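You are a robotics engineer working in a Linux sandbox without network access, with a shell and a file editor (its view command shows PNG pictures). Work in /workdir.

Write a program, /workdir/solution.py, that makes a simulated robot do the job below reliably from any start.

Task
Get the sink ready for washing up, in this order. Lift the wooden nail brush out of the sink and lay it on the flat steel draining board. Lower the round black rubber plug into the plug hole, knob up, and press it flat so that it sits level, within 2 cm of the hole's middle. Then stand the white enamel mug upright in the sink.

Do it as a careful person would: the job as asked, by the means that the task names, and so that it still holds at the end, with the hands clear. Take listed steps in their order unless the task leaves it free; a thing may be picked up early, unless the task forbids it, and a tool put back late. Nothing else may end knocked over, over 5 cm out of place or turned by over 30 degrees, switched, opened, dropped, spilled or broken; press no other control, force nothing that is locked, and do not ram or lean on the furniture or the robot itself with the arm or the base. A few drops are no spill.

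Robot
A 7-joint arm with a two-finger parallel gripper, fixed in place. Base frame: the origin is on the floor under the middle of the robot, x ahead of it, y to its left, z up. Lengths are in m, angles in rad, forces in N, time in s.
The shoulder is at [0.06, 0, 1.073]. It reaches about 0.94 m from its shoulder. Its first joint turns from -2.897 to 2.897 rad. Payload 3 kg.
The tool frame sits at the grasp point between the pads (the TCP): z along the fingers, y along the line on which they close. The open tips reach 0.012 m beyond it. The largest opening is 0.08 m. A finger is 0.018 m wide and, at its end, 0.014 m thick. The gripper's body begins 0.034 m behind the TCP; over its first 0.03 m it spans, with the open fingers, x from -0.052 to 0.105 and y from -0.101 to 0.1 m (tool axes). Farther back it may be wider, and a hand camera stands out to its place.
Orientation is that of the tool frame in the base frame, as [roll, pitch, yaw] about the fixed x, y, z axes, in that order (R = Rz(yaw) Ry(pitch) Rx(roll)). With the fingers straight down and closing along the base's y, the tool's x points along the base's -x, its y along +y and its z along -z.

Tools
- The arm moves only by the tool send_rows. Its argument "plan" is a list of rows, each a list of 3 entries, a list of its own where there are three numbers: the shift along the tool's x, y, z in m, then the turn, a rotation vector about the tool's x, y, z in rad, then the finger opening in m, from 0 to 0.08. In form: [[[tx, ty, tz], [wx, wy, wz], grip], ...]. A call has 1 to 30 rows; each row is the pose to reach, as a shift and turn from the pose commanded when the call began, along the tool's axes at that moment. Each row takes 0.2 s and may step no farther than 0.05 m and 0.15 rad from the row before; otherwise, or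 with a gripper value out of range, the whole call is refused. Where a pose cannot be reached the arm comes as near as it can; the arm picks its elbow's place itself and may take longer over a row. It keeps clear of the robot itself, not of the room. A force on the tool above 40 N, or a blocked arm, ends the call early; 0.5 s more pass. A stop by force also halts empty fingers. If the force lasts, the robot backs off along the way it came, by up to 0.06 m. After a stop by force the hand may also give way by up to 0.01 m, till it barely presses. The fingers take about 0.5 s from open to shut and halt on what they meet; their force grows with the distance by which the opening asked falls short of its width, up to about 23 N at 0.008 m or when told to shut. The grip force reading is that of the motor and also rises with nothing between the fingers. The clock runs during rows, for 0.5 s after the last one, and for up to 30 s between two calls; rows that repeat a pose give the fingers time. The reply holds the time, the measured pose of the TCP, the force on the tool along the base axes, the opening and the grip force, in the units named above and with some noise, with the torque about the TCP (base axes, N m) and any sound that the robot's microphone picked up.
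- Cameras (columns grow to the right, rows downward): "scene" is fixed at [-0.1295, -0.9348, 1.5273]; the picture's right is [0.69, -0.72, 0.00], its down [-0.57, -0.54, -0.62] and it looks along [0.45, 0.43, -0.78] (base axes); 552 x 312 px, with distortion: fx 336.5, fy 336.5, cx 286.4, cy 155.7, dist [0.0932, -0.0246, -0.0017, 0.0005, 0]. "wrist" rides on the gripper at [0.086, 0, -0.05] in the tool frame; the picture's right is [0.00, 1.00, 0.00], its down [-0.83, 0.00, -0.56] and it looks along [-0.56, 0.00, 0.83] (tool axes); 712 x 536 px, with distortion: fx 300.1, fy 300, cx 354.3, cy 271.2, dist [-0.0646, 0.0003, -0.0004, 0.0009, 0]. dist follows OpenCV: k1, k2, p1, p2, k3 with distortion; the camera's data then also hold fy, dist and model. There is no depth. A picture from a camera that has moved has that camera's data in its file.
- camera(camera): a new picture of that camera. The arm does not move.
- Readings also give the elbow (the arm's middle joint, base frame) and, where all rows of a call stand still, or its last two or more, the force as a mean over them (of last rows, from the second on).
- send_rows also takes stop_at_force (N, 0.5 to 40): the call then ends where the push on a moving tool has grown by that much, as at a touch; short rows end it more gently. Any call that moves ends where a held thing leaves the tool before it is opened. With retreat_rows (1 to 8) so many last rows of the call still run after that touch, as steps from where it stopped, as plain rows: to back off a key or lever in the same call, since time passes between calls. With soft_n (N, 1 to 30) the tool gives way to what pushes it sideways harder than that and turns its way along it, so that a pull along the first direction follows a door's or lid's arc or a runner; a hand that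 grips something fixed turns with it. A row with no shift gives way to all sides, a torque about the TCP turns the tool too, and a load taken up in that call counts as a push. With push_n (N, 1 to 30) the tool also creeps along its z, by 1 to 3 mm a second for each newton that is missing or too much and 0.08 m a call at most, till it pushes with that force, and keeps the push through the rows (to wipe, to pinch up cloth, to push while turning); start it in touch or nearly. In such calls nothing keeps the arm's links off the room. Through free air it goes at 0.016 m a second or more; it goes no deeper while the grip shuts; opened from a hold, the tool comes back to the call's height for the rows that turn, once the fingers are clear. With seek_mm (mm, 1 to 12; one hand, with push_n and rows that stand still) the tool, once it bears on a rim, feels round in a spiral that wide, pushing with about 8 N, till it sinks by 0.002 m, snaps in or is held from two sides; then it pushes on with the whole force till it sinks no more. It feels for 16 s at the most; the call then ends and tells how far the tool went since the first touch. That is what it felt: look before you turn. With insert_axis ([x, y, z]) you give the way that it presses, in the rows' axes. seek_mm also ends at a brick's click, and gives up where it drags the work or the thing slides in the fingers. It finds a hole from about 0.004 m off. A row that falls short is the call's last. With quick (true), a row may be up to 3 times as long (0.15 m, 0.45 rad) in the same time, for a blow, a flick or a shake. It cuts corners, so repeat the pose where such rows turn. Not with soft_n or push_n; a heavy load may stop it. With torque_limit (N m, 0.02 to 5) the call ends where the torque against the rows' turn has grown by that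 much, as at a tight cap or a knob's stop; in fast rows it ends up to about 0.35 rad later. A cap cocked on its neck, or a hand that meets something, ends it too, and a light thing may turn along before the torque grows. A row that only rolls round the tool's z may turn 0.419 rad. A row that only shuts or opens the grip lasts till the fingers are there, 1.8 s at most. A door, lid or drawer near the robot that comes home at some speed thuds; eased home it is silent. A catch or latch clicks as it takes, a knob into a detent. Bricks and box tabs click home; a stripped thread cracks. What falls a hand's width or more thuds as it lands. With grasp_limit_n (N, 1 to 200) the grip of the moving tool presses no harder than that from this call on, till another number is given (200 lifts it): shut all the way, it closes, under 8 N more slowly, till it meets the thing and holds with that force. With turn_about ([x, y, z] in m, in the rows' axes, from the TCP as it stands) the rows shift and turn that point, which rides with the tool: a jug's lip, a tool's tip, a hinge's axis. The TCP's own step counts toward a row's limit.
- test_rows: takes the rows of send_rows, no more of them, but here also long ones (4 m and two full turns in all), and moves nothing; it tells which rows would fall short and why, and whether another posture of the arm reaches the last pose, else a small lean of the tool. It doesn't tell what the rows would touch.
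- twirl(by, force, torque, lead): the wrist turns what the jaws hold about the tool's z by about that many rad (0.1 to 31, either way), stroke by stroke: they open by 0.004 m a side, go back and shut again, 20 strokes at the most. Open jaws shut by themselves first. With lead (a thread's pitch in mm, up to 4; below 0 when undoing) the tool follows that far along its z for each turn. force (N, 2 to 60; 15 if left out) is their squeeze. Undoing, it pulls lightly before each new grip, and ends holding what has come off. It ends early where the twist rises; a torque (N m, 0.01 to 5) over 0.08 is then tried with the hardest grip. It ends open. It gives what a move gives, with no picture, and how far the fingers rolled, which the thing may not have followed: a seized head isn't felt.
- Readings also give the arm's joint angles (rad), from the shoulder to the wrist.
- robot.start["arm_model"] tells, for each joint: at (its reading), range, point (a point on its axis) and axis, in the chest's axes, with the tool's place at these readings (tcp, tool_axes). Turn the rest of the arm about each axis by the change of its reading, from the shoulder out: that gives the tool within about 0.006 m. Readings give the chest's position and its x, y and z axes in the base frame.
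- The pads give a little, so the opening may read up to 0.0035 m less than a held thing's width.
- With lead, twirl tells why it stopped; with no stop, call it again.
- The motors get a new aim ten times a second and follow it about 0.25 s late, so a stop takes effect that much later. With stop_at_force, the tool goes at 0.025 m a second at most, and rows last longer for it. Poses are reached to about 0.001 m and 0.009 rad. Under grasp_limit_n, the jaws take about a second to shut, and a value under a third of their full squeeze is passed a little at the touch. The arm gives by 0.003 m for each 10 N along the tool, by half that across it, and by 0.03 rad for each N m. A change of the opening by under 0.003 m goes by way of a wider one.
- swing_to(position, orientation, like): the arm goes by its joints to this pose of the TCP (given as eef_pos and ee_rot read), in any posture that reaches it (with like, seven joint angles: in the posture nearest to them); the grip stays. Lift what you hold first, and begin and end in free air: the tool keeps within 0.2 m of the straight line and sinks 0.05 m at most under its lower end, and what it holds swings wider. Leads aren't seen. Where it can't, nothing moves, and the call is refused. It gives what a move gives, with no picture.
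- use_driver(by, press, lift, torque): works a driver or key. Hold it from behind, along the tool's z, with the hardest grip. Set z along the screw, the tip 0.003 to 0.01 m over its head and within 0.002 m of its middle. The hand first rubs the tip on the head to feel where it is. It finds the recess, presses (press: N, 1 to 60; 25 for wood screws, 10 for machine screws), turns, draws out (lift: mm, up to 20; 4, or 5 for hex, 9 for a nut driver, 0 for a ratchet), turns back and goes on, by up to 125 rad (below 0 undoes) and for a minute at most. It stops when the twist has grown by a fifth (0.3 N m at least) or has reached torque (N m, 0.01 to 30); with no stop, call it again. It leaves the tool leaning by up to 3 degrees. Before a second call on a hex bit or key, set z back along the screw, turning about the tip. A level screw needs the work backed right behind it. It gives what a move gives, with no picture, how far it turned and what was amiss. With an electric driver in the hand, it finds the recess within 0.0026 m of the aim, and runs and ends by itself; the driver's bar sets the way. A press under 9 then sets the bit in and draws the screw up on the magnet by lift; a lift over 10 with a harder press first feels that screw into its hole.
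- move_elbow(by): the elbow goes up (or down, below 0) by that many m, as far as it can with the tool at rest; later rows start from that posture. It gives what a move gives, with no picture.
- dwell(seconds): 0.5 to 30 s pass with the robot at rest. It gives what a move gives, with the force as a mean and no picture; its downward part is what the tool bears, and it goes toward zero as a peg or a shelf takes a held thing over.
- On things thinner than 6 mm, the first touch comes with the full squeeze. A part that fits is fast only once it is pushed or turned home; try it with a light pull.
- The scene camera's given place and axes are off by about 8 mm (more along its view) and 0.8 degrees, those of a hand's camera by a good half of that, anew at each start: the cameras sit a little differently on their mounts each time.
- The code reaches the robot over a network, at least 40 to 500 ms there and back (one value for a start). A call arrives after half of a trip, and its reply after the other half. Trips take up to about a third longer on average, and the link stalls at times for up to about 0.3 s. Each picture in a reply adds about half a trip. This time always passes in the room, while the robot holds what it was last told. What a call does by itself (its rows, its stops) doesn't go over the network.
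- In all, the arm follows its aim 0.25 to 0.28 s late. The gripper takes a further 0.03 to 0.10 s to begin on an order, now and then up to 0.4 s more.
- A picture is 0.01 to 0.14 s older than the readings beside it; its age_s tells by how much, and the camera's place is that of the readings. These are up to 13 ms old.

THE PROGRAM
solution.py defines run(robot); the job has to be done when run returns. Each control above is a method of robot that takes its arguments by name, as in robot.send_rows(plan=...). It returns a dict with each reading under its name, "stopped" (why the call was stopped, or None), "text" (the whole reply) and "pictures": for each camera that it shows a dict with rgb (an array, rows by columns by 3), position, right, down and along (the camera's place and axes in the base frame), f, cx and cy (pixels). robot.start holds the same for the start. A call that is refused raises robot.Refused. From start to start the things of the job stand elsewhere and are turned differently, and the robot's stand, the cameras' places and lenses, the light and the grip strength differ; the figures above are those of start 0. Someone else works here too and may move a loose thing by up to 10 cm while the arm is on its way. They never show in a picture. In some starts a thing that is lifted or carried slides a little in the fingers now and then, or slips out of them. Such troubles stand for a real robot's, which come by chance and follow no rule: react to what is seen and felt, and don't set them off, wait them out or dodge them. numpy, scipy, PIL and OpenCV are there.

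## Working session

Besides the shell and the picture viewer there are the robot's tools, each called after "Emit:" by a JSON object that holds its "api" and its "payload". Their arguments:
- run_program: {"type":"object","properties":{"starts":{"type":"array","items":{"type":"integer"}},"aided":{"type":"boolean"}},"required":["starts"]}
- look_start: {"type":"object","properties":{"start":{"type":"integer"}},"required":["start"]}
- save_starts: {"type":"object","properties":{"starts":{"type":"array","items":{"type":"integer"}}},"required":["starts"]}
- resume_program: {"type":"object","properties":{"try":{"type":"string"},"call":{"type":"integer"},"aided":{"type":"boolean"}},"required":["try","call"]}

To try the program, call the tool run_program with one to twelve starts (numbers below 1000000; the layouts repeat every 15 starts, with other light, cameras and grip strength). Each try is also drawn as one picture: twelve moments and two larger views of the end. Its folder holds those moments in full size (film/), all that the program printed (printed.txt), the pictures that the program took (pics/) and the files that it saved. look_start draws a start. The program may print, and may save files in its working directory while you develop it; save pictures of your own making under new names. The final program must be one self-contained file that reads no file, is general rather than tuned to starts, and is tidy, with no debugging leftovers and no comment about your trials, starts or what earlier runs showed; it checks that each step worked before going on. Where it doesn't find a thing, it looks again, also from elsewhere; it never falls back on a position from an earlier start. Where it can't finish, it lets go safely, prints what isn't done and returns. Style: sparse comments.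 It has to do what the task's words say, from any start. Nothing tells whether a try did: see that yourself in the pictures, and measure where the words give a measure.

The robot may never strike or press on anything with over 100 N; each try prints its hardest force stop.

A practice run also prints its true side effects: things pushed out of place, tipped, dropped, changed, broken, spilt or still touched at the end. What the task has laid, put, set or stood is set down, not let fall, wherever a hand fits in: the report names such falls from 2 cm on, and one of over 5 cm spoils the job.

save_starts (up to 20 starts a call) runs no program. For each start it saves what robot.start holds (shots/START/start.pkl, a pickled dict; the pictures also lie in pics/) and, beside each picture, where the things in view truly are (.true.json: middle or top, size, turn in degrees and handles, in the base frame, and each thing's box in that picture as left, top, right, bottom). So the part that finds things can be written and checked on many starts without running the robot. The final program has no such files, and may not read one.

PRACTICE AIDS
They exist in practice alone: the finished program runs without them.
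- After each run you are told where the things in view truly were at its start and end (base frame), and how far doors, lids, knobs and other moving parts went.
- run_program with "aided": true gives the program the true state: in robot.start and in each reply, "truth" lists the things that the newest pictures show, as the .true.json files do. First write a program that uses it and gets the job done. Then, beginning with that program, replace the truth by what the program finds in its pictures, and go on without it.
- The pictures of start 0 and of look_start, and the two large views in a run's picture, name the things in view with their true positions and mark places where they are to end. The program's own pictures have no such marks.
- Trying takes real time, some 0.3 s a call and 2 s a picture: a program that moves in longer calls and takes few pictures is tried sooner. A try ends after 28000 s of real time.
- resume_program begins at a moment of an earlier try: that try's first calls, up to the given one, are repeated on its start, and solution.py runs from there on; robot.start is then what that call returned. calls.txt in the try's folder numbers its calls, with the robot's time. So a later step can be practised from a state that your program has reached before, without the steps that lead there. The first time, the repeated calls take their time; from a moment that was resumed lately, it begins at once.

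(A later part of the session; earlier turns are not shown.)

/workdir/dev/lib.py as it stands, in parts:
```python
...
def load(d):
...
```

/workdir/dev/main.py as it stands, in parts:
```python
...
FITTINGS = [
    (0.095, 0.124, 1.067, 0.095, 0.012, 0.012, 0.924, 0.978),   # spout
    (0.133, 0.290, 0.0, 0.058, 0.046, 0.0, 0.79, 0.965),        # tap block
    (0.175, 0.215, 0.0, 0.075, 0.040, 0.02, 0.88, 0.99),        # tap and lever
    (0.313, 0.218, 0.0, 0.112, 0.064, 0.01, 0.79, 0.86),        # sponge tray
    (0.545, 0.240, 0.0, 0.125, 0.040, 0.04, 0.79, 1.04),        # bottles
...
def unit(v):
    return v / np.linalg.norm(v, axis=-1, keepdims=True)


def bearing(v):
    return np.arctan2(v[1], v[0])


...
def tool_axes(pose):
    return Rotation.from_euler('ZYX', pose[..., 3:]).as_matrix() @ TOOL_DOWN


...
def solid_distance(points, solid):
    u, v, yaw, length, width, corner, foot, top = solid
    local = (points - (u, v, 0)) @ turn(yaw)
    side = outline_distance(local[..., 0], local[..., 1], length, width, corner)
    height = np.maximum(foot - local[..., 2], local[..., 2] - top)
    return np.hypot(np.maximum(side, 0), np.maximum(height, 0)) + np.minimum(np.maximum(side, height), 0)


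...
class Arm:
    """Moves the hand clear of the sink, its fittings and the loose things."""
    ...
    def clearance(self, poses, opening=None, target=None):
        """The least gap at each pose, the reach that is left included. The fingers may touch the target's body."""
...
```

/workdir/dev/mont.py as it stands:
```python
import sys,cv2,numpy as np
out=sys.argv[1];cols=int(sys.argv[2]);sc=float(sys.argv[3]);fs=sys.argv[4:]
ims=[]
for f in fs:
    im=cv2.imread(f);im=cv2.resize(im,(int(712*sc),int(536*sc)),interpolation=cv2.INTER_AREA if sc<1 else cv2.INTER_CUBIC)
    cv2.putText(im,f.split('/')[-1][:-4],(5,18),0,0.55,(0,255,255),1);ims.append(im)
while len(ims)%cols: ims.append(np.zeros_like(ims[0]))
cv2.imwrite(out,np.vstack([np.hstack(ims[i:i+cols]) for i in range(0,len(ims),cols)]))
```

```bash
cd /workdir && sed -n 760,1120p dev/main.py; cat dev/debug.py dev/drop.py dev/ov.py
```

```text
# ---------------------------------------------------------------- the job

SURVEY = hand_pose(0.2, -0.18, 1.08)
LOOKOUTS = {
    BOARD: [hand_pose(0.5, -0.15, 1.05), hand_pose(0.42, -0.06, 1.0, 30), hand_pose(0.56, -0.12, 1.0, 150),
            hand_pose(0.48, -0.02, 1.0, 90), hand_pose(0.56, -0.2, 0.96, 90)],
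    BASIN: [hand_pose(0.0, -0.11, 0.9), hand_pose(0.1, -0.07, 0.8, 110), hand_pose(-0.1, -0.07, 0.8, 70),
            hand_pose(-0.03, -0.06, 0.79, 180), hand_pose(-0.02, -0.06, 0.79, 10)],
}
BESIDE_HOLE = np.array([0.09, -0.055, FLOOR_Z])


class Job:
    def __init__(self, robot):
        self.robot = robot
        self.brush, self.plug, self.mug = Brush(BASIN), Plug(BOARD), Mug(BOARD)
        self.arm = Arm(robot, [self.brush, self.plug, self.mug])
        self.pads, self.strainers, self.mount = [], [], np.zeros(6)
        self.steps = {'the brush is not laid on the draining board': self.lay_brush,
                      'the plug is not pressed into the plug hole': self.fit_plug,
                      'the mug is not standing in the sink': self.stand_mug}
        self.undone = list(self.steps)

    def picture(self, camera='wrist'):
        return self.robot.camera(camera=camera)['pictures'][camera]

    def view(self, picture):
        return View(picture, self.arm.axes, self.arm.origin).mounted(self.mount)

    def look(self, picture=None):
        return self.view(picture or self.picture()).without_hand(self.arm.pose, self.arm.reply['opening'])

    def sight_pads(self, picture):
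        """Where the open fingers show tells how the camera sits on its mount."""
        arm = self.arm
        for side in (-1, 1):
            corner, pixel, clarity = find_pad(self.view(picture), arm.pose, arm.reply['opening'], side)
            if clarity > 0.7:
                self.pads.append((View(picture), arm.origin + arm.axes @ corner, pixel))
        self.mount = calibrate(self.pads, self.strainers, arm.origin + arm.axes @ HOLE)[1]

    def sight_hole(self, picture, reach=0.02):
        """Each sight of the strainer refines the sink's place and the camera's mount."""
        arm, view = self.arm, self.look(picture)
        place, clarity = find_strainer(view, HOLE, reach)
        if clarity < 0.22:
            return False
        self.strainers.append((View(picture), view.project(place), clarity))
        hole, self.mount = calibrate(self.pads, self.strainers, arm.origin + arm.axes @ place)
        arm.origin = hole - arm.axes @ HOLE
        return True

    def spot(self, thing, view, area=None):
        area = area or thing.area
        pose, score = thing.find(view, area)
        if pose is None:
            return False
        expected = thing.pose is not None and apart(pose, thing.pose) < 0.01
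        if score < thing.sure * (0.75 if expected else 1):
            return False
        thing.area = area
        thing.seen(view, pose)
        return True

    def search(self, thing):
        """Look for it where it last was and then in the other part of the sink, from several sides."""
        areas = sorted(LOOKOUTS, key=lambda area: area is not thing.area)
        self.arm.grip(OPEN)
        for k in range(len(LOOKOUTS[BOARD])):
            for area in areas:
                try:
                    self.arm.move(LOOKOUTS[area][k])
                except Mishap:
                    continue
                if self.spot(thing, self.look(), area):
                    return
        raise Stuck(f'the {thing.name} is nowhere to be seen')

    def notice(self, view, area, but):
        """Whether any other thing in the area shows in a new place."""
        moved = False
        for thing in self.arm.things:
            if thing is not but and thing.area is area and thing.pose is not None:
                pose, score = thing.find(view, area)
                if score > thing.sure and apart(pose, thing.pose) > 0.02:
                    thing.seen(view, pose)
                    moved = True
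        return moved

    def find_sink(self):
        arm, start = self.arm, self.arm.pose
        views = [View(picture) for picture in self.robot.start['pictures'].values()]
        for swing in (0.7, -0.7, 1.4, None):
            yaw, origin, lead = match_sink(views)
            if lead > 0.12:
                break
            if swing is None:
                raise Stuck('the sink is nowhere to be seen')
            arm.glide(np.r_[start[:3], arm.easiest_heading(start[:3]) + swing, 0, 0])
            views += [View(self.picture()), View(self.picture('scene'))]
        arm.axes, arm.origin = turn(yaw), origin

    def survey(self):
        arm = self.arm
        arm.move(SURVEY)
        picture = self.picture()
        self.sight_pads(picture)
        arm.axes = arm.axes @ turn(front_skew(self.look(picture)))
        for lookout in (hand_pose(0.0, -0.16, 1.0), hand_pose(0.05, -0.14, 0.95, 120), None):
            if self.sight_hole(picture, reach=0.08):
                break
            if lookout is None:
                raise Stuck('the plug hole is nowhere to be seen')
            arm.move(lookout)
            picture = self.picture()

        views = [self.look(picture)]
        arm.move(LOOKOUTS[BOARD][0])
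        views.append(self.look())
        for thing in (self.plug, self.mug):
            if not any([self.spot(thing, view) for view in views]):
                self.search(thing)

        for pose in (LOOKOUTS[BASIN][0], hand_pose(-0.02, -0.07, 0.78, 20), hand_pose(0.0, -0.07, 0.78, 170)):
            arm.move(pose)
            picture = self.picture()
            self.sight_hole(picture)
            self.spot(self.brush, self.look(picture))

    def pick(self, thing):
        arm = self.arm
        if thing.pose is None:
            self.search(thing)
        arm.grip(OPEN)
        for slack in np.arange(0.008, 0.02, 0.002):
            believed = thing.pose
            grasp = arm.choose(*thing.grasps(), thing.hover, thing.opening, thing)
            arm.move(over(grasp, thing.hover))
            view = self.look()
            if not self.spot(thing, view):
                self.search(thing)
            elif apart(thing.pose, believed) < slack and abs(np.sin(thing.pose[3] - believed[3])) < 0.15:
                if not self.notice(view, thing.area, thing):
                    break
        else:
            raise Mishap(f'the {thing.name} does not stay in one place')

        grasp = arm.choose(*thing.grasps(), thing.hover, thing.opening, thing)
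        arm.grip(thing.opening)
        arm.move(grasp + thing.hover * RISE)
        if thing is self.plug:
            arm.settle(grasp + 0.025 * RISE)
            blocked = abs(arm.touch_down(grasp)) > 0.007
            arm.settle(arm.pose + 0.0015 * RISE)
        else:
            blocked = arm.glide(grasp, 0.004, guard=4) and arm.glide(grasp, 0.002, guard=4)
        if blocked:
            arm.shunned.append(grasp)
            raise Mishap(f'the fingers met something on the way down to the {thing.name}')
        arm.grip(0.0)
        if not thing.widths[0] < arm.reply['opening'] < thing.widths[1]:
            raise Mishap(f'the fingers missed the {thing.name}')

        if thing is not self.mug:
            across = spokes(arm.pose[3] + PI / 2)
            thing.pose = np.r_[thing.pose[:3] - across * ((thing.pose[:3] - arm.pose[:3]) @ across), arm.pose[3]]
        arm.hold(thing)
        arm.lift(0.035)

    def free_spot(self, area):
        """A hand pose that stands the held thing on the flat of the area, well away from the rest."""
        arm = self.arm
        flat, favourite = (BOARD_FLAT, (0.42, -0.04)) if area is BOARD else (BASIN_FLAT, (0.14, -0.04))
        others = [s for thing in arm.things if thing is not arm.held for s in thing.solids()]
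        others.append((*HOLE[:2], 0, 0.045, 0.045, 0.045, HOLE[2], FLOOR_Z + 0.03))
        poses, costs = [], []
        for u, v, heading in combinations(*[np.arange(*span, 0.02) for span in flat], np.arange(-1, 6) * PI / 4):
            pose = arm.holding_at((u, v, area[2]), heading)
            points = pose[:3] + arm.load[:, :3] @ tool_axes(pose).T
            if within(points, flat, 0.015):
                gap = min(solid_distance(points, solid).min() for solid in others)
                if gap > 0.02:
                    poses.append(pose)
                    costs.append(8 * max(0.07 - gap, 0) + 2 * np.hypot(u - favourite[0], v - favourite[1]))
        return arm.choose(np.reshape(poses, (-1, 6)), np.array(costs), 0.06)

    def put_down(self, pose):
        arm, thing = self.arm, self.arm.held
        arm.move(pose + 0.04 * RISE)
        above = arm.touch_down(pose, pace=0.002)
        if above > 0.002:
            above = arm.touch_down(pose, force=7)
        if above > 0.018:
            arm.shunned.append(pose)
            arm.lift(0.03)
            raise Mishap(f'something is in the way under the {thing.name}')
        arm.let_go()
        thing.pose[2] = thing.area[2]
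        arm.lift(thing.hover)
        arm.grip(OPEN)
        if not self.spot(thing, self.look()):
            self.search(thing)

    def put_into(self, area):
        for _ in range(4):
            pose = self.free_spot(area)
            self.arm.move(pose + 0.04 * RISE)
            if area is BASIN or not self.notice(self.look(), area, self.arm.held):
                return self.put_down(pose)
        raise Mishap('no spot stays free')

    def lay_brush(self):
        self.pick(self.brush)
        self.put_into(BOARD)
        if not self.brush_is_laid():
            raise Mishap('the brush did not stay on the draining board')

    def brush_is_laid(self):
        return self.brush.area is BOARD and within(self.brush.surface(), BOARD_FLAT)

    def bring_plug(self):
        """End beside the hole with the plug level in the fingers; if it has shifted, stand it down and take it anew."""
        arm, plug = self.arm, self.plug
        for last in (False, False, True):
            try:
                self.pick(plug)
            except Cramped:
                if arm.held or apart(plug.pose, self.mug.pose) > 0.15:
                    raise
                self.pick(self.mug)
                self.put_into(BOARD)
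                self.pick(plug)
            arm.move(arm.holding_at(BESIDE_HOLE + 0.04 * UP, PI / 2))
            picture = self.picture()
            self.sight_hole(picture)
            foot, fit = plug.find_held(self.view(picture), arm.held_place())
            if abs(arm.pose[4]) < 0.05 and (last or fit > 0.72 and apart(foot, arm.held_place()) < 0.0018):
                if apart(foot, arm.held_place()) < 0.003:
                    arm.offset = (foot - arm.pose[:3]) @ turn(arm.pose[3])
                return
            self.put_into(BASIN)
        raise Mishap('the plug cannot be held level')

    def fit_plug(self):
        arm = self.arm
        self.bring_plug()
        arm.move(np.r_[arm.holding_at(HOLE + 0.07 * UP, PI / 2)[:4], 0, 0])
        self.sight_hole(self.picture())
        for shift in 0.0015 * np.r_[[(0, 0, 0)], circle(4)]:
            seat = np.r_[arm.holding_at(HOLE + shift, PI / 2)[:4], 0, 0]
            arm.settle(seat + 0.016 * RISE)
            if arm.touch_down(seat, force=3, pace=0.001) < 0.005:
                break
        arm.let_go()

        pressed = np.r_[arm.pose[:2], HOLE[2] + TIPS_ON_DISC, arm.pose[3:]]
        proud = arm.touch_down(pressed, force=14, pace=0.001)
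        arm.lift(0.06)
        arm.grip(OPEN)
        view = self.look()
        if abs(proud) > 0.002 or not self.plug_is_seated(view):
            if not self.spot(self.plug, view):
                self.plug.pose = None
            raise Mishap('the plug does not sit flat in the hole')

    def plug_is_seated(self, view):
        pose, score = self.plug.find(view, around(HOLE, 0.02))
        return pose is not None and score > 0.35 and apart(pose, HOLE) < 0.006

    def stand_mug(self):
        self.pick(self.mug)
        self.put_into(BASIN)
        if self.mug.area is not BASIN:
            raise Mishap('the mug is not in the sink')

    def shows(self, area, test):
        """Whether the test holds from any of the area's lookouts."""
        for lookout in LOOKOUTS[area]:
            with suppress(Mishap):
                self.arm.move(lookout)
                if test(self.look()):
                    return True
        return False

    def inspect(self):
        """Look at all three again and note what does not hold."""
        mug = self.shows(BASIN, lambda view: self.spot(self.mug, view, BASIN))
        plug = self.shows(BASIN, self.plug_is_seated)
        brush = self.shows(BOARD, lambda view: self.spot(self.brush, view, BOARD)) and self.brush_is_laid()
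        self.undone = [lack for lack, holds in zip(self.steps, (brush, plug, mug)) if not holds]

    def recover(self):
        """Leave the hand empty and a little above where it was."""
        arm = self.arm
        if arm.held:
            self.put_into(area_at(arm.held_place()))
        else:
            arm.grip(max(arm.command, min(arm.reply['opening'] + 0.025, OPEN)))
            if arm.clearance(arm.pose[None] + 0.05 * RISE)[0] > min(arm.clearance(arm.pose[None])[0], 0.005):
                arm.lift(0.05)

    def attempt(self, step):
        for _ in range(6):
            try:
                return step()
            except Mishap as mishap:
                print(f'Trying again: {mishap}.')
            try:
                self.recover()
            except Mishap as mishap:
                if self.arm.held:
                    raise Stuck(mishap)
        raise Stuck('it went wrong too often')

    def work(self):
        self.attempt(self.find_sink)
        self.attempt(self.survey)
        for _ in range(3):
            while self.undone:
                self.attempt(self.steps[self.undone[0]])
                self.undone.pop(0)
            self.inspect()
            if not self.undone:
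                return
        raise Stuck('things do not stay where they are put')

    def withdraw(self):
        """Set down what is still held, if need be straight below the hand, and move clear."""
        arm = self.arm
        if arm.held:
            with suppress(Mishap, Stuck):
                self.recover()
        if arm.held:
            with suppress(Mishap):
                arm.touch_down(arm.pose - (arm.held_place()[2] - FLOOR_Z) * RISE, pace=0.004)
        with suppress(Mishap):
            if arm.held:
                arm.let_go()
            if arm.origin.any():
                arm.move(LOOKOUTS[BOARD][0])


def run(robot):
    job = Job(robot)
    try:
        job.work()
    except (Stuck, Mishap, robot.Refused) as trouble:
        print(f'Giving up: {trouble}.')
    finally:
        job.withdraw()
        print(f'Not done: {"; ".join(job.undone)}.' if job.undone else 'The sink is ready.')


import pickle, time
_run = run
def run(robot):
    log, T, J = [('start', robot.start, None)], {}, {}
    def note(rep):
        for x in rep.get('truth', []) or []: T[x['name']] = x
    note(robot.start)
    out = open('trace.txt', 'w')
    def say(*a): print('%6.1f' % J['j'].arm.reply['time_s'], *a, file=out, flush=True)
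    def true(name):
        x = T.get({'brush': 'nail brush', 'plug': 'sink plug', 'mug': 'enamel mug'}[name]); arm = J['j'].arm
        if not x: return None, 0
        c = np.array(x['centre']) - (0.016 * spokes(np.radians(x['yaw'])) if name == 'mug' else 0)
        return arm.axes.T @ (c - arm.origin), x['tilt']
    def wrap(cls, name, after):
        f = cls.__dict__[name]
        def g(self, *a, **k):
            t = time.process_time(); r = f(self, *a, **k); after(self, a, k, r, time.process_time() - t); return r
        setattr(cls, name, g); undo.append((cls, name, f))
    undo = []
    P = lambda p: np.r_[np.round(p[:3], 4), np.round(np.degrees(p[3:]), 1)].tolist()
    wrap(Job, '__init__', lambda s, a, k, r, t: J.update(j=s))
    def picture(self, camera='wrist'):
        rep = self.robot.camera(camera=camera); note(rep)
        log.append((camera, rep, dict(pose=self.arm.pose, opening=self.arm.reply['opening'], axes=self.arm.axes, origin=self.arm.origin, mount=self.mount)))
        say('pic', len(log) - 1); return rep['pictures'][camera]
    undo.append((Job, 'picture', Job.picture)); Job.picture = picture
    wrap(Arm, 'glide', lambda s, a, k, r, t: say('glide', P(a[0]), 'err', ((s.pose - a[0]) * 1000).round(1).tolist(), 'TOUCH' if r else '', s.reply['contact_force'], s.reply['opening']))
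    wrap(Arm, 'grip', lambda s, a, k, r, t: say('grip', a[0], s.reply['opening'], s.reply['grasp_force']))
    wrap(Arm, 'route', lambda s, a, k, r, t: (t > 0.5 or r is None) and say('route', a[1], None if r is None else len(r), 'cpu %.1f' % t))
    wrap(Arm, 'choose', lambda s, a, k, r, t: say('choose', P(r), 'cpu %.1f' % t))
    wrap(Arm, 'touch_down', lambda s, a, k, r, t: say('touch_down above %.1f' % (r * 1000)))
    def found(s, a, k, r, t):
        c, tilt = true(s.name)
        say('find', s.name, None if r[0] is None else P(r[0]), '%.2f' % r[1], '' if c is None or r[0] is None else 'terr %s tilt %s' % (((r[0][:2] - c[:2]) * 1000).round(1), tilt), 'cpu %.1f' % t)
    wrap(Thing, 'find', found)
    def heldf(s, a, k, r, t):
        c, tilt = true('plug')
        say('held', ((r[0] - a[1]) * 1000).round(1), '%.2f' % r[1], '' if c is None else 'terr %s tilt %s' % (((r[0] - c + 0.0135 * UP) * 1000).round(1), tilt))
    wrap(Plug, 'find_held', heldf)
    def sighted(s, a, k, r, t):
        x = T.get('plug hole')
        say('hole', r, '%.2f' % s.strainers[-1][2] if r else '', (s.mount * 1000).round(1), '' if not x else 'terr %s' % ((HOLE - s.arm.axes.T @ (np.array(x['top']) - s.arm.origin)) * 1000).round(1))
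    wrap(Job, 'sight_hole', sighted)
    wrap(Job, 'recover', lambda s, a, k, r, t: say('recovered'))
    try:
        _run(robot)
    finally:
        for c, n, f in undo: setattr(c, n, f)
        pickle.dump(log, open('log.pkl', 'wb'))


_run2 = run
def run(robot):
    rng = np.random.default_rng(int(np.asarray(robot.start['pictures']['wrist']['rgb']).sum()))
    pick, done = Job.pick, []
    def dropping(self, thing):
        pick(self, thing)
        if thing.name in DROP and thing.name not in done:
            done.append(thing.name)
            arm = self.arm
            roll = rng.choice([-1, 1]) * rng.uniform(*ROLL)
            goal = np.r_[rng.uniform(-0.06, 0.12), rng.uniform(-0.07, -0.03), rng.uniform(*HEIGHT), PI / 2, 0, 0]
            arm.move(goal)
            arm.glide(goal + (0, 0, 0, 0, 0, roll))
            print('TEST DROP', thing.name, goal[:3].round(2), round(roll, 2))
            robot.send_rows(plan=[[[0, 0, 0], [0, 0, 0], 0.08]] * 3)
            arm.reply = robot.send_rows(plan=[[[0, 0, 0], [0, 0, 0], 0.0]] * 2)
    Job.pick = dropping
    try:
        _run2(robot)
    finally:
        Job.pick = pick
import sys,pickle,numpy as np,cv2
sys.path.insert(0,'/workdir/dev')
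import main as M
def getview(run,i,mask=True):
    log=pickle.load(open(f'/workdir/runs/{run}/log.pkl','rb')) if isinstance(run,str) else run
    cam,rep,st=log[i]
    v=M.View(rep['pictures'][cam],st['axes'],st['origin']).mounted(st['mount'])
    if mask: v.without_hand(st['pose'],st['opening'])
    return v,rep,st
def tr(rep,st,name):
    for x in rep.get('truth',[]):
        if x['name']==name:
            c=np.array(x['centre']) - (0.016*M.spokes(np.radians(x['yaw'])) if 'mug' in name else 0)
            return st['axes'].T@(c-st['origin']),x
    return None,None
```

```bash
cd /workdir && ls runs/010_start40 && cat runs/010_start40/printed.txt && grep -n "" runs/010_start40/trace.txt | cut -c1-170 | sed -n 30,140p
```

```text
calls.txt
film
film.png
log.pkl
pics
printed.txt
solution.py
trace.txt
TEST DROP brush [ 0.1  -0.06  0.78] -0.36
Trying again: the brush slipped out of the fingers.
Trying again: the brush does not stay in one place.
Trying again: the brush does not stay in one place.
Trying again: the brush does not stay in one place.
Trying again: the brush does not stay in one place.
Trying again: the brush does not stay in one place.
Giving up: it went wrong too often.
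Not done: the brush is not laid on the draining board; the plug is not pressed into the plug hole; the mug is not standing in the sink.
30:  39.7 grip 0.074 0.0742 0.0
31:  40.8 glide [0.0023, 0.0014, 0.708, 179.6, 9.7, 0.0] err [-0.9, -0.4, 0.4, 5.8, -1.0, -3.6]  [0.7, 0.5, -0.4] 0.0742
32:  44.1 glide [0.0023, 0.0014, 0.663, 179.6, 9.7, 0.0] err [0.2, 0.7, -1.3, 0.8, 3.0, 7.6]  [0.0, -1.5, -0.7] 0.0742
33:  45.9 grip 0.0 0.0355 40.0
34:  47.4 glide [0.0025, 0.002, 0.6969, 179.7, 9.9, 0.4] err [0.5, 0.4, 0.4, 2.0, -1.0, -1.0]  [-0.7, 0.0, -0.1] 0.0355
35:  52.2 glide [0.003, -0.06, 0.74, 90.0, 0.0, 0.0] err [-0.9, -0.2, 0.4, -5.8, -2.0, 2.6]  [0.2, -0.2, -1.2] 0.0355
36:  53.9 glide [0.0975, -0.06, 0.783, 90.0, 0.0, 0.0] err [0.1, -0.3, 2.1, 3.3, 1.0, -3.6]  [-0.2, 0.6, 0.7] 0.0355
37:  55.8 glide [0.0975, -0.06, 0.783, 90.0, 0.0, -20.4] err [-0.3, 0.1, -2.1, -3.8, 0.0, 7.0]  [0.0, 0.5, 0.2] 0.0355
38:  58.9 choose [0.506, 0.0278, 0.8159, 90.0, 0.0, 0.0] cpu 0.2
39:  66.4 grip 0.074 0.074 0.1
40:  67.5 grip 0.08 0.0801 0.1
41:  69.4 glide [0.5064, 0.0279, 0.9708, 89.8, 0.0, -20.1] err [-0.1, -0.1, -0.5, 0.0, 0.0, 2.0]  [0.7, -0.4, 0.1] 0.0801
42:  69.4 recovered
43:  70.5 grip 0.08 0.0801 0.0
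44:  72.8 glide [0.5, -0.15, 1.05, 90.0, 0.0, 0.0] err [-1.0, -0.2, -0.1, 2.3, 4.0, -5.6]  [-0.1, 1.0, 0.7] 0.0801
45:  72.8 pic 7
46:  72.8 find brush [0.3206, -0.1445, 0.794, 4.8] 0.47 terr [126.2 -49.6] tilt 77 cpu 0.3
47:  74.5 grip 0.08 0.0801 0.1
48:  74.5 choose [0.3206, -0.1445, 0.814, 4.8, 0.0, 0.0] cpu 0.0
49:  79.1 glide [0.3206, -0.1445, 0.859, 4.8, 0.0, 0.0] err [0.6, -0.8, 0.2, 3.0, -4.0, -6.6]  [-0.1, -0.2, -0.2] 0.0801
50:  79.1 pic 8
51:  79.1 find brush None 0.00  cpu 0.0
52:  80.7 grip 0.08 0.0801 0.0
53:  85.2 glide [0.5, -0.15, 1.05, 90.0, 0.0, 0.0] err [0.2, -0.9, 0.4, 2.3, -6.0, 3.6]  [0.3, -0.4, -0.2] 0.0801
54:  85.2 pic 9
55:  85.2 find brush [0.3223, -0.1464, 0.794, 3.0] 0.47 terr [127.8 -51.4] tilt 77 cpu 0.3
56:  85.2 choose [0.3223, -0.1464, 0.814, 3.0, 0.0, 0.0] cpu 0.0
57:  90.3 glide [0.3223, -0.1464, 0.859, 3.0, 0.0, 0.0] err [1.0, 1.4, -2.4, -2.7, -5.0, -5.6]  [0.0, -0.4, -0.1] 0.0801
58:  90.3 pic 10
59:  90.3 find brush None 0.00  cpu 0.0
60:  92.0 grip 0.08 0.0801 0.1
61:  96.5 glide [0.5, -0.15, 1.05, 90.0, 0.0, 0.0] err [0.0, -1.7, 1.0, -3.8, -3.0, 5.6]  [-0.4, 0.0, -0.1] 0.0801
62:  96.5 pic 11
63:  96.5 find brush [0.322, -0.1456, 0.794, 4.4] 0.47 terr [127.6 -50.7] tilt 77 cpu 0.3
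64:  96.5 choose [0.322, -0.1456, 0.814, 4.4, 0.0, 0.0] cpu 0.0
65: 101.8 glide [0.322, -0.1456, 0.859, 4.4, 0.0, 0.0] err [0.3, -0.6, 0.2, 3.3, -5.0, -1.6]  [-0.1, 0.0, 0.4] 0.0801
66: 101.8 pic 12
67: 101.8 find brush None 0.00  cpu 0.0
68: 103.4 grip 0.08 0.0801 0.0
69: 108.0 glide [0.5, -0.15, 1.05, 90.0, 0.0, 0.0] err [-0.1, 0.1, -1.5, -5.8, -3.0, 1.6]  [0.0, 0.3, 0.5] 0.0801
70: 108.0 pic 13
71: 108.0 find brush [0.3225, -0.1462, 0.794, 3.0] 0.47 terr [128.1 -51.3] tilt 77 cpu 0.3
72: 108.0 choose [0.3225, -0.1462, 0.814, 3.0, 0.0, 0.0] cpu 0.0
73: 113.3 glide [0.3225, -0.1462, 0.859, 3.0, 0.0, 0.0] err [1.5, -1.0, 1.2, 4.3, -2.0, 0.4]  [0.6, 0.4, -0.1] 0.0801
74: 113.3 pic 14
75: 113.3 find brush None 0.00  cpu 0.0
76: 114.9 grip 0.08 0.0801 0.1
77: 119.4 glide [0.5, -0.15, 1.05, 90.0, 0.0, 0.0] err [0.9, -0.4, -1.2, -3.8, 2.0, 1.6]  [0.0, -0.5, -0.6] 0.0801
78: 119.4 pic 15
79: 119.4 find brush [0.3224, -0.1457, 0.794, 3.0] 0.47 terr [127.9 -50.8] tilt 77 cpu 0.3
80: 119.4 choose [0.3224, -0.1457, 0.814, 3.0, 0.0, 0.0] cpu 0.0
81: 124.7 glide [0.3224, -0.1457, 0.859, 3.0, 0.0, 0.0] err [0.0, -0.9, 0.6, 4.3, 2.0, 0.6]  [-0.4, -0.2, -0.2] 0.0801
82: 124.7 pic 16
83: 124.7 find brush None 0.00  cpu 0.0
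84: 126.3 grip 0.08 0.0801 0.1
85: 130.8 glide [0.5, -0.15, 1.05, 90.0, 0.0, 0.0] err [-0.4, -1.4, -0.3, -4.8, 0.0, 1.6]  [0.1, -0.2, 0.1] 0.0801
86: 130.8 pic 17
87: 130.8 find brush [0.3221, -0.146, 0.794, 3.9] 0.47 terr [127.7 -51.1] tilt 77 cpu 0.3
88: 130.8 choose [0.3221, -0.146, 0.814, 3.9, 0.0, 0.0] cpu 0.0
89: 136.0 glide [0.3221, -0.146, 0.859, 3.9, 0.0, 0.0] err [-0.2, 1.3, -1.5, 1.2, -4.0, -0.6]  [-0.3, 0.0, 0.1] 0.0801
90: 136.0 pic 18
91: 136.0 find brush None 0.00  cpu 0.0
92: 137.7 grip 0.08 0.0801 0.1
93: 142.2 glide [0.5, -0.15, 1.05, 90.0, 0.0, 0.0] err [-0.2, 0.2, 0.6, 2.3, 0.0, 1.6]  [-0.3, 0.8, -0.5] 0.0801
94: 142.2 pic 19
95: 142.2 find brush [0.3221, -0.1452, 0.794, 4.4] 0.47 terr [127.7 -50.3] tilt 77 cpu 0.3
96: 143.9 grip 0.08 0.0801 0.0
97: 145.8 glide [0.4999, -0.1498, 1.1006, 90.0, 0.0, 0.1] err [-0.4, -0.5, -0.4, 0.0, 0.0, 0.0]  [-0.6, 0.3, -0.3] 0.0801
98: 145.8 recovered
99: 146.9 grip 0.08 0.0801 0.1
100: 146.9 choose [0.3221, -0.1452, 0.814, 4.4, 0.0, 0.0] cpu 0.0
101: 151.4 glide [0.3221, -0.1452, 0.859, 4.4, 0.0, 0.0] err [1.0, 0.2, 1.8, -4.7, -2.0, -1.6]  [-0.3, -0.7, 0.7] 0.0801
102: 151.4 pic 20
103: 151.4 find brush None 0.00  cpu 0.0
104: 153.1 grip 0.08 0.0801 0.0
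105: 157.6 glide [0.5, -0.15, 1.05, 90.0, 0.0, 0.0] err [0.9, -0.8, -1.5, 3.3, -4.0, 5.6]  [0.0, 0.4, 0.0] 0.0801
106: 157.6 pic 21
107: 157.6 find brush [0.3233, -0.146, 0.794, 3.0] 0.47 terr [128.8 -51.1] tilt 77 cpu 0.3
108: 157.6 choose [0.3233, -0.146, 0.814, 3.0, 0.0, 0.0] cpu 0.0
109: 162.7 glide [0.3233, -0.146, 0.859, 3.0, 0.0, 0.0] err [-0.4, 0.6, -1.0, 2.3, -7.0, -3.6]  [-0.6, 0.1, -0.5] 0.0801
110: 162.7 pic 22
111: 162.7 find brush None 0.00  cpu 0.0
112: 164.3 grip 0.08 0.0801 0.1
113: 168.9 glide [0.5, -0.15, 1.05, 90.0, 0.0, 0.0] err [1.4, 0.1, -0.2, -6.8, -3.0, 5.6]  [-0.5, -0.2, 0.1] 0.0801
114: 168.9 pic 23
115: 168.9 find brush [0.3221, -0.1449, 0.794, 4.0] 0.47 terr [127.7 -49.9] tilt 77 cpu 0.3
116: 168.9 choose [0.3221, -0.1449, 0.814, 4.0, 0.0, 0.0] cpu 0.0
117: 174.2 glide [0.3221, -0.1449, 0.859, 4.0, 0.0, 0.0] err [-0.7, -2.1, -0.0, 6.5, -5.0, -1.6]  [0.0, 0.0, 0.4] 0.0801
118: 174.2 pic 24
119: 174.2 find brush None 0.00  cpu 0.0
120: 175.8 grip 0.08 0.0801 0.0
121: 180.3 glide [0.5, -0.15, 1.05, 90.0, 0.0, 0.0] err [2.2, -0.8, -1.5, -4.8, 0.0, 6.6]  [0.0, 0.9, 0.4] 0.0801
122: 180.3 pic 25
123: 180.3 find brush [0.3232, -0.146, 0.794, 2.9] 0.47 terr [128.8 -51.1] tilt 77 cpu 0.4
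124: 180.3 choose [0.3232, -0.146, 0.814, 2.9, 0.0, 0.0] cpu 0.0
125: 185.6 glide [0.3232, -0.146, 0.859, 2.9, 0.0, 0.0] err [-0.5, 0.2, -0.7, 3.9, -3.0, -1.6]  [-0.1, 0.2, -0.7] 0.0801
126: 185.6 pic 26
127: 185.6 find brush None 0.00  cpu 0.0
128: 187.2 grip 0.08 0.0801 0.0
129: 191.7 glide [0.5, -0.15, 1.05, 90.0, 0.0, 0.0] err [-0.1, 0.3, -0.7, 1.3, -4.0, -2.6]  [-0.6, -0.1, 0.7] 0.0801
130: 191.7 pic 27
131: 191.7 find brush [0.3222, -0.1457, 0.794, 3.0] 0.47 terr [127.8 -50.8] tilt 77 cpu 0.3
132: 191.7 choose [0.3222, -0.1457, 0.814, 3.0, 0.0, 0.0] cpu 0.0
133: 196.9 glide [0.3222, -0.1457, 0.859, 3.0, 0.0, 0.0] err [-1.2, -1.2, 1.2, -8.7, 0.0, -1.6]  [-0.5, 0.0, -1.5] 0.0801
134: 196.9 pic 28
135: 196.9 find brush None 0.00  cpu 0.0
136: 198.5 grip 0.08 0.0801 0.0
137: 203.0 glide [0.5, -0.15, 1.05, 90.0, 0.0, 0.0] err [0.4, 1.2, 0.1, 1.3, 1.0, 0.6]  [-0.8, 0.0, 0.0] 0.0801
138: 203.0 pic 29
139: 203.0 find brush [0.3221, -0.145, 0.794, 3.3] 0.47 terr [127.7 -50.1] tilt 77 cpu 0.3
140: 203.0 choose [0.3221, -0.145, 0.814, 3.3, 0.0, 0.0] cpu 0.0
```

```bash
cd /workdir && cat runs/010_start43/printed.txt && grep -n "" runs/010_start43/trace.txt | cut -c1-170 | sed -n 34,80p; echo; cat runs/010_start44/printed.txt && grep -n "" runs/010_start44/trace.txt | cut -c1-170 | sed -n 26,60p
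```

```text
TEST DROP brush [-0.   -0.06  0.78] -0.32
Trying again: the brush slipped out of the fingers.
Trying again: stopped in row 3: the arm was blocked (forearm on something outside); the commanded pose is now the measured one.
TEST DROP plug [ 0.05 -0.07  0.74] -0.71
Trying again: the plug slipped out of the fingers.
Giving up: the plug is nowhere to be seen.
Not done: the plug is not pressed into the plug hole; the mug is not standing in the sink.
34:  50.0 glide [-0.0043, -0.0564, 0.7769, 90.0, 0.0, 0.0] err [-0.4, 0.6, -0.3, 5.4, 0.0, 1.6]  [0.4, 0.9, -0.5] 0.0355
35:  51.6 glide [-0.0043, -0.0564, 0.7769, 90.0, 0.0, -18.5] err [0.2, 0.6, -0.4, -6.6, -0.0, -1.4]  [-0.7, 0.2, 1.0] 0.0355
36:  54.7 choose [0.406, 0.0073, 0.8171, 90.0, -0.1, 0.0] cpu 0.1
37:  62.0 grip 0.074 0.0738 0.1
38:  63.2 grip 0.08 0.0798 0.0
39:  65.1 glide [0.4059, 0.0078, 0.9698, 90.3, -0.3, -0.0] err [-0.8, 1.0, 0.9, 0.0, -2.0, 1.0]  [-0.3, 0.0, -0.5] 0.0798
40:  65.1 recovered
41:  66.1 grip 0.08 0.0798 0.0
42:  68.6 glide [0.5, -0.15, 1.05, 90.0, 0.0, 0.0] err [-0.1, -0.0, 0.3, -3.6, 2.0, -3.6]  [-0.2, 0.5, 0.2] 0.0798
43:  68.6 pic 7
44:  68.6 find brush None 0.00  cpu 0.0
45:  73.5 glide [0.0, -0.11, 0.9, 90.0, 0.0, 0.0] err [0.2, -0.6, 0.8, 3.4, 1.0, 0.4]  [0.1, -0.5, 0.0] 0.0798
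46:  73.5 pic 8
47:  73.5 find brush [0.129, 0.0663, 0.64, 34.2] 0.49 terr [ -6.3 -34. ] tilt 180 cpu 0.5
48:  75.3 grip 0.08 0.0798 0.0
49:  75.3 choose [0.129, 0.0663, 0.664, 34.2, 0.0, 9.7] cpu 0.0
50:  78.7 glide [0.129, -0.06, 0.74, 34.2, 0.0, 9.7] err [-0.4, -1.2, -0.7, -2.0, -2.0, 2.6]  [-0.6, -0.3, -0.1] 0.0798
51:  80.5 glide [0.129, 0.0663, 0.709, 34.2, 0.0, 9.7] err [-0.1, -0.6, 2.6, 1.0, 5.0, 0.6]  [0.5, 0.7, -0.1] 0.0798
52:  80.5 pic 9
53:  80.5 find brush [0.1351, 0.0928, 0.64, 22.4] 0.45 terr [-0.2 -7.5] tilt 180 cpu 0.3
54:  80.5 choose [0.1351, 0.0928, 0.665, 56.8, -9.7, 9.7] cpu 0.8
55:  84.2 glide [0.1351, 0.0928, 0.7236, 56.8, -9.7, 9.7] err [-0.1, 1.0, -1.5, -0.6, -1.0, -4.4]  [0.5, 0.1, 0.2] 0.0798
56:  84.2 pic 10
57:  84.2 find brush [0.1318, 0.097, 0.64, 33.5] 0.54 terr [-3.5 -3.2] tilt 180 cpu 0.5
58:  84.2 choose [0.1318, 0.097, 0.665, 67.9, -9.7, 9.7] cpu 0.7
59:  87.3 glide [0.1318, 0.097, 0.7236, 67.9, -9.7, 9.7] err [-0.3, -1.1, -0.1, 0.7, -3.0, 2.6]  [0.3, 0.4, -0.6] 0.0798
60:  87.3 pic 11
61:  87.3 find brush [0.1383, 0.0966, 0.64, 36.8] 0.54 terr [ 3.  -3.6] tilt 180 cpu 0.4
62:  87.3 choose [0.1262, 0.0876, 0.661, 54.0, 0.0, 9.7] cpu 0.2
63:  89.4 grip 0.074 0.0741 0.0
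64:  91.0 glide [0.1262, 0.0876, 0.706, 54.0, 0.0, 9.7] err [-9.9, -3.2, -2.6, 13.8, 9.0, -7.4]  [0.3, 0.4, -0.4] 0.0741
65:  93.4 grip 0.08 0.0802 0.0
66:  93.4 recovered
67:  94.4 grip 0.08 0.0802 0.1
68:  94.4 choose [0.1262, 0.0876, 0.661, 54.0, 0.0, 9.7] cpu 0.2
69:  95.7 glide [0.1262, 0.0876, 0.706, 54.0, 0.0, 9.7] err [-5.9, -4.4, -4.5, 11.8, 9.0, -4.4]  [0.7, 0.5, -0.1] 0.0802
70:  95.7 pic 12
71:  95.7 find brush [0.1351, 0.0939, 0.64, 23.8] 0.45 terr [-0.2 -6.4] tilt 180 cpu 0.3
72:  95.7 choose [0.1351, 0.0939, 0.665, 58.2, -9.7, 9.7] cpu 0.6
73:  98.4 glide [0.1351, 0.0939, 0.7236, 58.2, -9.7, 9.7] err [5.2, 3.0, 4.7, -12.6, -6.0, 4.6]  [0.4, 0.1, -0.6] 0.0802
74:  98.4 pic 13
75:  98.4 find brush [0.1351, 0.1011, 0.64, 37.1] 0.57 terr [-0.2  0.9] tilt 180 cpu 0.3
76:  98.4 choose [0.1351, 0.1011, 0.665, 71.5, -9.7, 9.7] cpu 0.5
77: 101.1 glide [0.1351, 0.1011, 0.7236, 71.5, -9.7, 9.7] err [1.1, 1.4, 0.2, 1.2, -6.0, -0.4]  [0.3, 0.5, -0.3] 0.0802
78: 101.1 pic 14
79: 101.1 find brush [0.1389, 0.0935, 0.64, 28.5] 0.50 terr [ 3.6 -6.7] tilt 180 cpu 0.4
80: 101.1 choose [0.1389, 0.0935, 0.665, 62.9, -9.7, 9.7] cpu 0.8

TEST DROP brush [ 0.07 -0.04  0.78] -0.54
Trying again: there is no room for the hand.
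Giving up: there is no room for the hand.
Not done: the brush is not laid on the draining board; the plug is not pressed into the plug hole; the mug is not standing in the sink.
26:  35.7 glide [-0.0012, 0.0011, 0.708, 180.0, 9.7, 0.0] err [0.3, 0.2, -0.7, -4.9, 1.0, 1.6]  [0.0, 0.3, 0.9] 0.0798
27:  35.7 pic 6
28:  35.7 find brush [0.0298, 0.0653, 0.64, -1.8] 0.62 terr [7.2 5.5] tilt 0 cpu 0.4
29:  35.7 choose [0.0298, 0.0653, 0.665, 178.2, 18.9, -9.7] cpu 0.1
30:  38.1 glide [0.0298, 0.0653, 0.71, 178.2, 18.9, -9.7] err [-1.1, 0.8, 1.2, 6.3, -3.0, -0.6]  [0.3, 1.0, 0.8] 0.0798
31:  38.1 pic 7
32:  38.1 find brush [0.0223, 0.0598, 0.64, -4.3] 0.86 terr [-0.3 -0. ] tilt 0 cpu 0.4
33:  38.1 choose [0.0223, 0.0598, 0.663, 175.7, 18.9, -9.7] cpu 0.0
34:  39.8 grip 0.074 0.0738 0.1
35:  40.8 glide [0.0223, 0.0598, 0.708, 175.7, 18.9, -9.7] err [1.1, 0.3, -0.7, -1.9, 2.0, -0.6]  [-0.2, 0.4, 0.4] 0.0738
36:  44.0 glide [0.0223, 0.0598, 0.663, 175.7, 18.9, -9.7] err [0.4, -1.0, 0.9, -1.9, 2.0, -0.6]  [-0.1, 0.4, -0.8] 0.0738
37:  45.3 grip 0.0 0.0367 21.1
38:  46.7 glide [0.0226, 0.0588, 0.6991, 175.6, 19.0, -9.8] err [-0.5, -0.1, -1.1, 0.0, 0.0, 0.0]  [0.1, -0.7, -0.6] 0.0367
39:  48.8 glide [0.0221, -0.06, 0.74, 175.6, 19.0, -9.8] err [1.4, -0.8, 0.3, 0.0, 0.0, 0.0]  [0.3, -0.3, -1.3] 0.0367
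40:  53.4 glide [0.0686, -0.06, 0.7798, 90.0, 0.0, 0.0] err [-0.5, 1.2, 1.1, 1.8, 2.0, 1.6]  [0.0, -0.7, -0.6] 0.0364
41:  54.4 glide [0.0686, -0.0388, 0.7798, 90.0, 0.0, 0.0] err [-0.2, -0.7, -0.5, 1.8, 4.0, 1.6]  [0.1, -0.2, -0.2] 0.0364
42:  56.5 glide [0.0686, -0.0388, 0.7798, 90.0, 0.0, -30.9] err [0.9, 1.0, -0.4, -5.3, -4.0, 1.0]  [-0.1, -0.9, -0.1] 0.0364
43:  71.0 grip 0.074 0.0742 0.0
44:  73.2 glide [0.14, -0.07, 0.86, 89.6, -0.2, -30.7] err [-0.0, 0.7, -1.1, 6.0, 0.0, -6.0]  [-0.4, 0.3, 0.2] 0.0742
45:  77.0 glide [0.5, -0.15, 1.05, 90.0, 0.0, 0.0] err [-1.0, -0.8, -1.3, -1.3, -2.0, 0.4]  [-0.1, 0.5, 0.1] 0.0742
```

View /workdir/runs/010_start43/film.png

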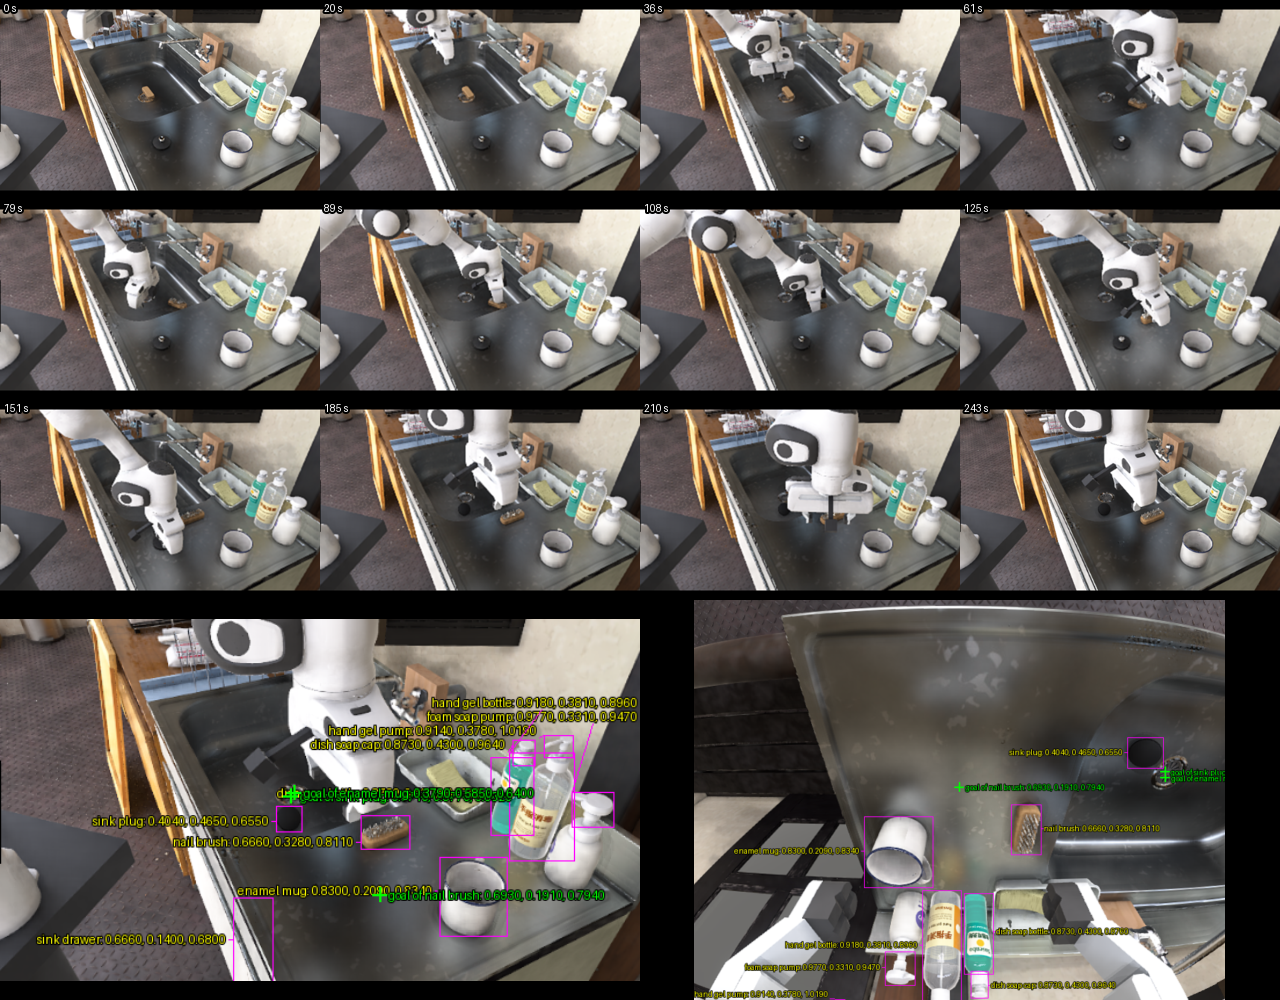

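```bash
cd /workdir && head -c 1500 runs/010_start43/calls.txt; echo; grep -n "" runs/010_start43/calls.txt | sed -n 45,70p | cut -c1-260; python3 - <<'E'
import pickle,numpy as np
log=pickle.load(open('/workdir/runs/010_start43/log.pkl','rb'))
st=log[0][1]
print(st.keys())
for k,v in st['arm_model'].items(): print(k,np.round(v,4).tolist())
print(st['chest position'], st['elbow'])
print(log[11][1].keys())
E
ls runs/010_start43/film
```

```text
1 6.6 s send_rows
2 6.7 s camera
3 13.0 s send_rows
4 13.1 s camera
5 20.1 s send_rows
6 20.2 s camera
7 24.9 s send_rows
8 25.0 s camera
9 29.9 s send_rows
10 33.9 s send_rows
11 34.0 s camera
12 35.8 s send_rows
13 37.5 s send_rows
14 37.6 s camera
15 39.4 s send_rows
16 42.4 s send_rows
17 43.8 s send_rows
18 45.3 s send_rows
19 50.0 s send_rows
20 51.6 s send_rows
21 53.3 s send_rows
22 54.7 s send_rows
23 60.6 s send_rows
24 62.0 s send_rows
25 63.2 s send_rows
26 65.1 s send_rows
27 66.1 s send_rows
28 68.6 s send_rows
29 68.7 s camera
30 73.5 s send_rows
31 73.7 s camera
32 75.3 s send_rows
33 78.7 s send_rows
34 80.5 s send_rows
35 80.7 s camera
36 84.2 s send_rows
37 84.3 s camera
38 87.3 s send_rows
39 87.5 s camera
40 89.4 s send_rows
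41 91.0 s send_rows
42 92.1 s send_rows
43 93.4 s send_rows
44 94.4 s send_rows
45 95.7 s send_rows
46 95.8 s camera
47 98.4 s send_rows
48 98.5 s camera
49 101.1 s send_rows
50 101.2 s camera
51 103.9 s send_rows
52 105.1 s send_rows
53 108.4 s send_rows
54 109.8 s send_rows
55 111.2 s send_rows
56 117.0 s send_rows
57 119.8 s send_rows
58 119.9 s camera
59 125.1 s send_rows
60 126.4 s send_rows
61 128.0 s send_rows
62 129.2 s send_rows
63 130.9 s send_rows
64 131.9 s send_rows
65 132.0 s camera
66 133.7 s send_rows
67 136.6 s send_rows
68 136.7 s camera
69 138.2 s send_rows
70 140.7 s send_rows
71 140.8 s camera
72 142.8 s send_rows
73 143.9 s send_rows
74 144.9 s send_rows
75 145.9 s send_rows
76 147.0 s send_rows
77 151.3 s send_r
45:45 95.7 s send_rows
46:46 95.8 s camera
47:47 98.4 s send_rows
48:48 98.5 s camera
49:49 101.1 s send_rows
50:50 101.2 s camera
51:51 103.9 s send_rows
52:52 105.1 s send_rows
53:53 108.4 s send_rows
54:54 109.8 s send_rows
55:55 111.2 s send_rows
56:56 117.0 s send_rows
57:57 119.8 s send_rows
58:58 119.9 s camera
59:59 125.1 s send_rows
60:60 126.4 s send_rows
61:61 128.0 s send_rows
62:62 129.2 s send_rows
63:63 130.9 s send_rows
64:64 131.9 s send_rows
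65:65 132.0 s camera
66:66 133.7 s send_rows
67:67 136.6 s send_rows
68:68 136.7 s camera
69:69 138.2 s send_rows
70:70 140.7 s send_rows
dict_keys(['stopped', 'text', 'time_s', 'eef_pos', 'ee_rot', 'contact_force', 'moment', 'opening', 'grasp_force', 'joint angles', 'elbow', 'chest position', 'chest axes', 'truth', 'pictures', 'arm_model'])
at [1.1275, -0.4609, -0.3047, 2.4698, -0.1489, 1.1186, 0.9186]
range [[-2.8623, 2.8623], [-1.7279, 1.7279], [-2.8623, 2.8623], [0.1047, 3.0369], [-2.8623, 2.8623], [-0.576, 3.1241], [-3.6477, 2.0769]]
point [[0.06, 0.0, 0.0], [0.06, 0.0, 0.0], [-0.0003, -0.127, 0.283], [0.0523, -0.0739, 0.318], [0.2934, 0.2214, 0.2236], [0.2934, 0.2214, 0.2236], [0.3468, 0.2914, 0.1166]]
axis [[0.0, 0.0, 1.0], [-0.9033, 0.4289, 0.0], [-0.1908, -0.4018, 0.8956], [-0.7465, 0.6519, 0.1335], [0.5461, 0.7148, -0.4369], [-0.7946, 0.6071, 0.0001], [-0.0001, 0.0, -1.0]]
00_0s.png
01_20s.png
02_36s.png
03_61s.png
04_79s.png
05_89s.png
06_108s.png
07_125s.png
08_151s.png
09_185s.png
10_210s.png
11_243s.pngTraceback (most recent call last):
  File "<stdin>", line 5, in <module>
    return _wrapfunc(a, 'round', decimals=decimals, out=out)
    return _wrapit(obj, method, *args, **kwds)
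    result = getattr(arr, method)(*args, **kwds)
numpy._core._exceptions._UFuncOutputCastingError: Cannot cast ufunc 'multiply' output from dtype('float64') to dtype('bool') with casting rule 'same_kind'
```

```bash
cd /workdir && python3 - <<'E'
import pickle,numpy as np,sys
sys.path.insert(0,'dev')
import main as M
log=pickle.load(open('/workdir/runs/010_start43/log.pkl','rb'))
start=log[0][1]
print({k:v for k,v in start['arm_model'].items() if k not in('at','range','point','axis')})
class R: pass
r=R(); r.start=start
arm=M.Arm(r,[]); st=log[11][2]; arm.axes,arm.origin=st['axes'],st['origin']
print('shoulder',arm.shoulder)
for p in ([0.1262, 0.0876, 0.706, 54.0, 0.0, 9.7],[0.1262, 0.0876, 0.661, 54.0, 0.0, 9.7],[0.1318, 0.097, 0.7236, 67.9, -9.7, 9.7],[0.129, 0.0663, 0.709, 34.2, 0.0, 9.7]):
    p=np.r_[p[:3],np.radians(p[3:])][None]
    ax=M.tool_axes(p); along=ax[:,:,2]
    side=M.unit(np.cross(along,arm.shoulder-p[:,:3])); wrist=p[:,:3]-0.207*along+0.088*np.cross(side,along)
    print(arm.clearance(p,0.074).round(3),'wrist',wrist.round(3),'side',side.round(2),'reach',np.linalg.norm(wrist-arm.shoulder).round(3))
    for k in (-.07,0,.07): print('  ',k,(M.solid_distance(wrist+k*side,M.FITTINGS[0])-.055).round(3))
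    print('  axis',[(z,(M.solid_distance(p[:,:3]+z*along,M.FITTINGS[0])-.054).round(3)[0]) for z in (-.16,-.21,-.27)])
for x in log[11][1]['truth']: print(x['name'], (st['axes'].T@(np.array(x.get('centre',x.get('top')))-st['origin'])).round(3), x.get('size'), x.get('yaw'))
print(np.degrees(M.bearing(st['axes'][:,0])))
E
python3 dev/mont.py /tmp/m.png 2 1 runs/010_start43/film/04_79s.png runs/010_start43/film/05_89s.png runs/010_start43/film/06_108s.png runs/010_start43/film/07_125s.png
```

```text
{'slides': [False, False, False, False, False, False, False], 'tcp': [0.3468, 0.2914, 0.0166], 'tool_axes': [[-1.0, 0.0002, 0.0001], [0.0002, 1.0, 0.0], [-0.0001, 0.0, -1.0]]}
shoulder [ 0.18702525 -0.64004832  1.073     ]
[0.013] wrist [[ 0.154 -0.02   0.901]] side [[-0.99 -0.01  0.14]] reach 0.644
   -0.07 [0.118]
   0 [0.058]
   0.07 [0.013]
  axis [(-0.16, np.float64(0.031)), (-0.21, np.float64(0.015)), (-0.27, np.float64(0.024))]
[0.008] wrist [[ 0.154 -0.02   0.856]] side [[-0.99 -0.01  0.14]] reach 0.657
   -0.07 [0.131]
   0 [0.074]
   0.07 [0.033]
  axis [(-0.16, np.float64(0.067)), (-0.21, np.float64(0.034)), (-0.27, np.float64(0.024))]
[0.017] wrist [[ 0.152 -0.034  0.905]] side [[-1.   -0.03  0.09]] reach 0.63
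   -0.07 [0.121]
   0 [0.064]
   0.07 [0.026]
  axis [(-0.16, np.float64(0.024)), (-0.21, np.float64(0.019)), (-0.27, np.float64(0.03))]
[0.024] wrist [[ 0.151 -0.05   0.901]] side [[-1.   -0.04  0.09]] reach 0.616
   -0.07 [0.128]
   0 [0.074]
   0.07 [0.041]
  axis [(-0.16, np.float64(0.036)), (-0.21, np.float64(0.024)), (-0.27, np.float64(0.032))]
nail brush [0.135 0.1   0.657] [0.095, 0.036, 0.034] -9.0
draining board [ 0.501 -0.058  0.794] [0.31, 0.35] -45.0
sink plug [ 0.44  -0.138  0.808] [0.061, 0.061, 0.027] -45.0
plug hole [ 0.    -0.012  0.632] [0.062, 0.062] -45.0
enamel mug [0.585 0.051 0.834] [0.118, 0.086, 0.08] 86.0
tap lever [0.207 0.196 0.928] None None
sponge tray [0.314 0.218 0.825] [0.22, 0.123, 0.063] -43.0
tap spout [0.096 0.12  0.961] None None
yellow sponge [0.348 0.212 0.817] None None
dish soap bottle [0.459 0.238 0.876] [0.054, 0.043, 0.165] -57.0
dish soap cap [0.459 0.238 0.964] [0.03, 0.03, 0.034] -57.0
sink drawer [ 0.517 -0.113  0.68 ] None None
hand gel bottle [0.526 0.235 0.896] [0.067, 0.067, 0.204] -45.0
-44.89999999999999
```

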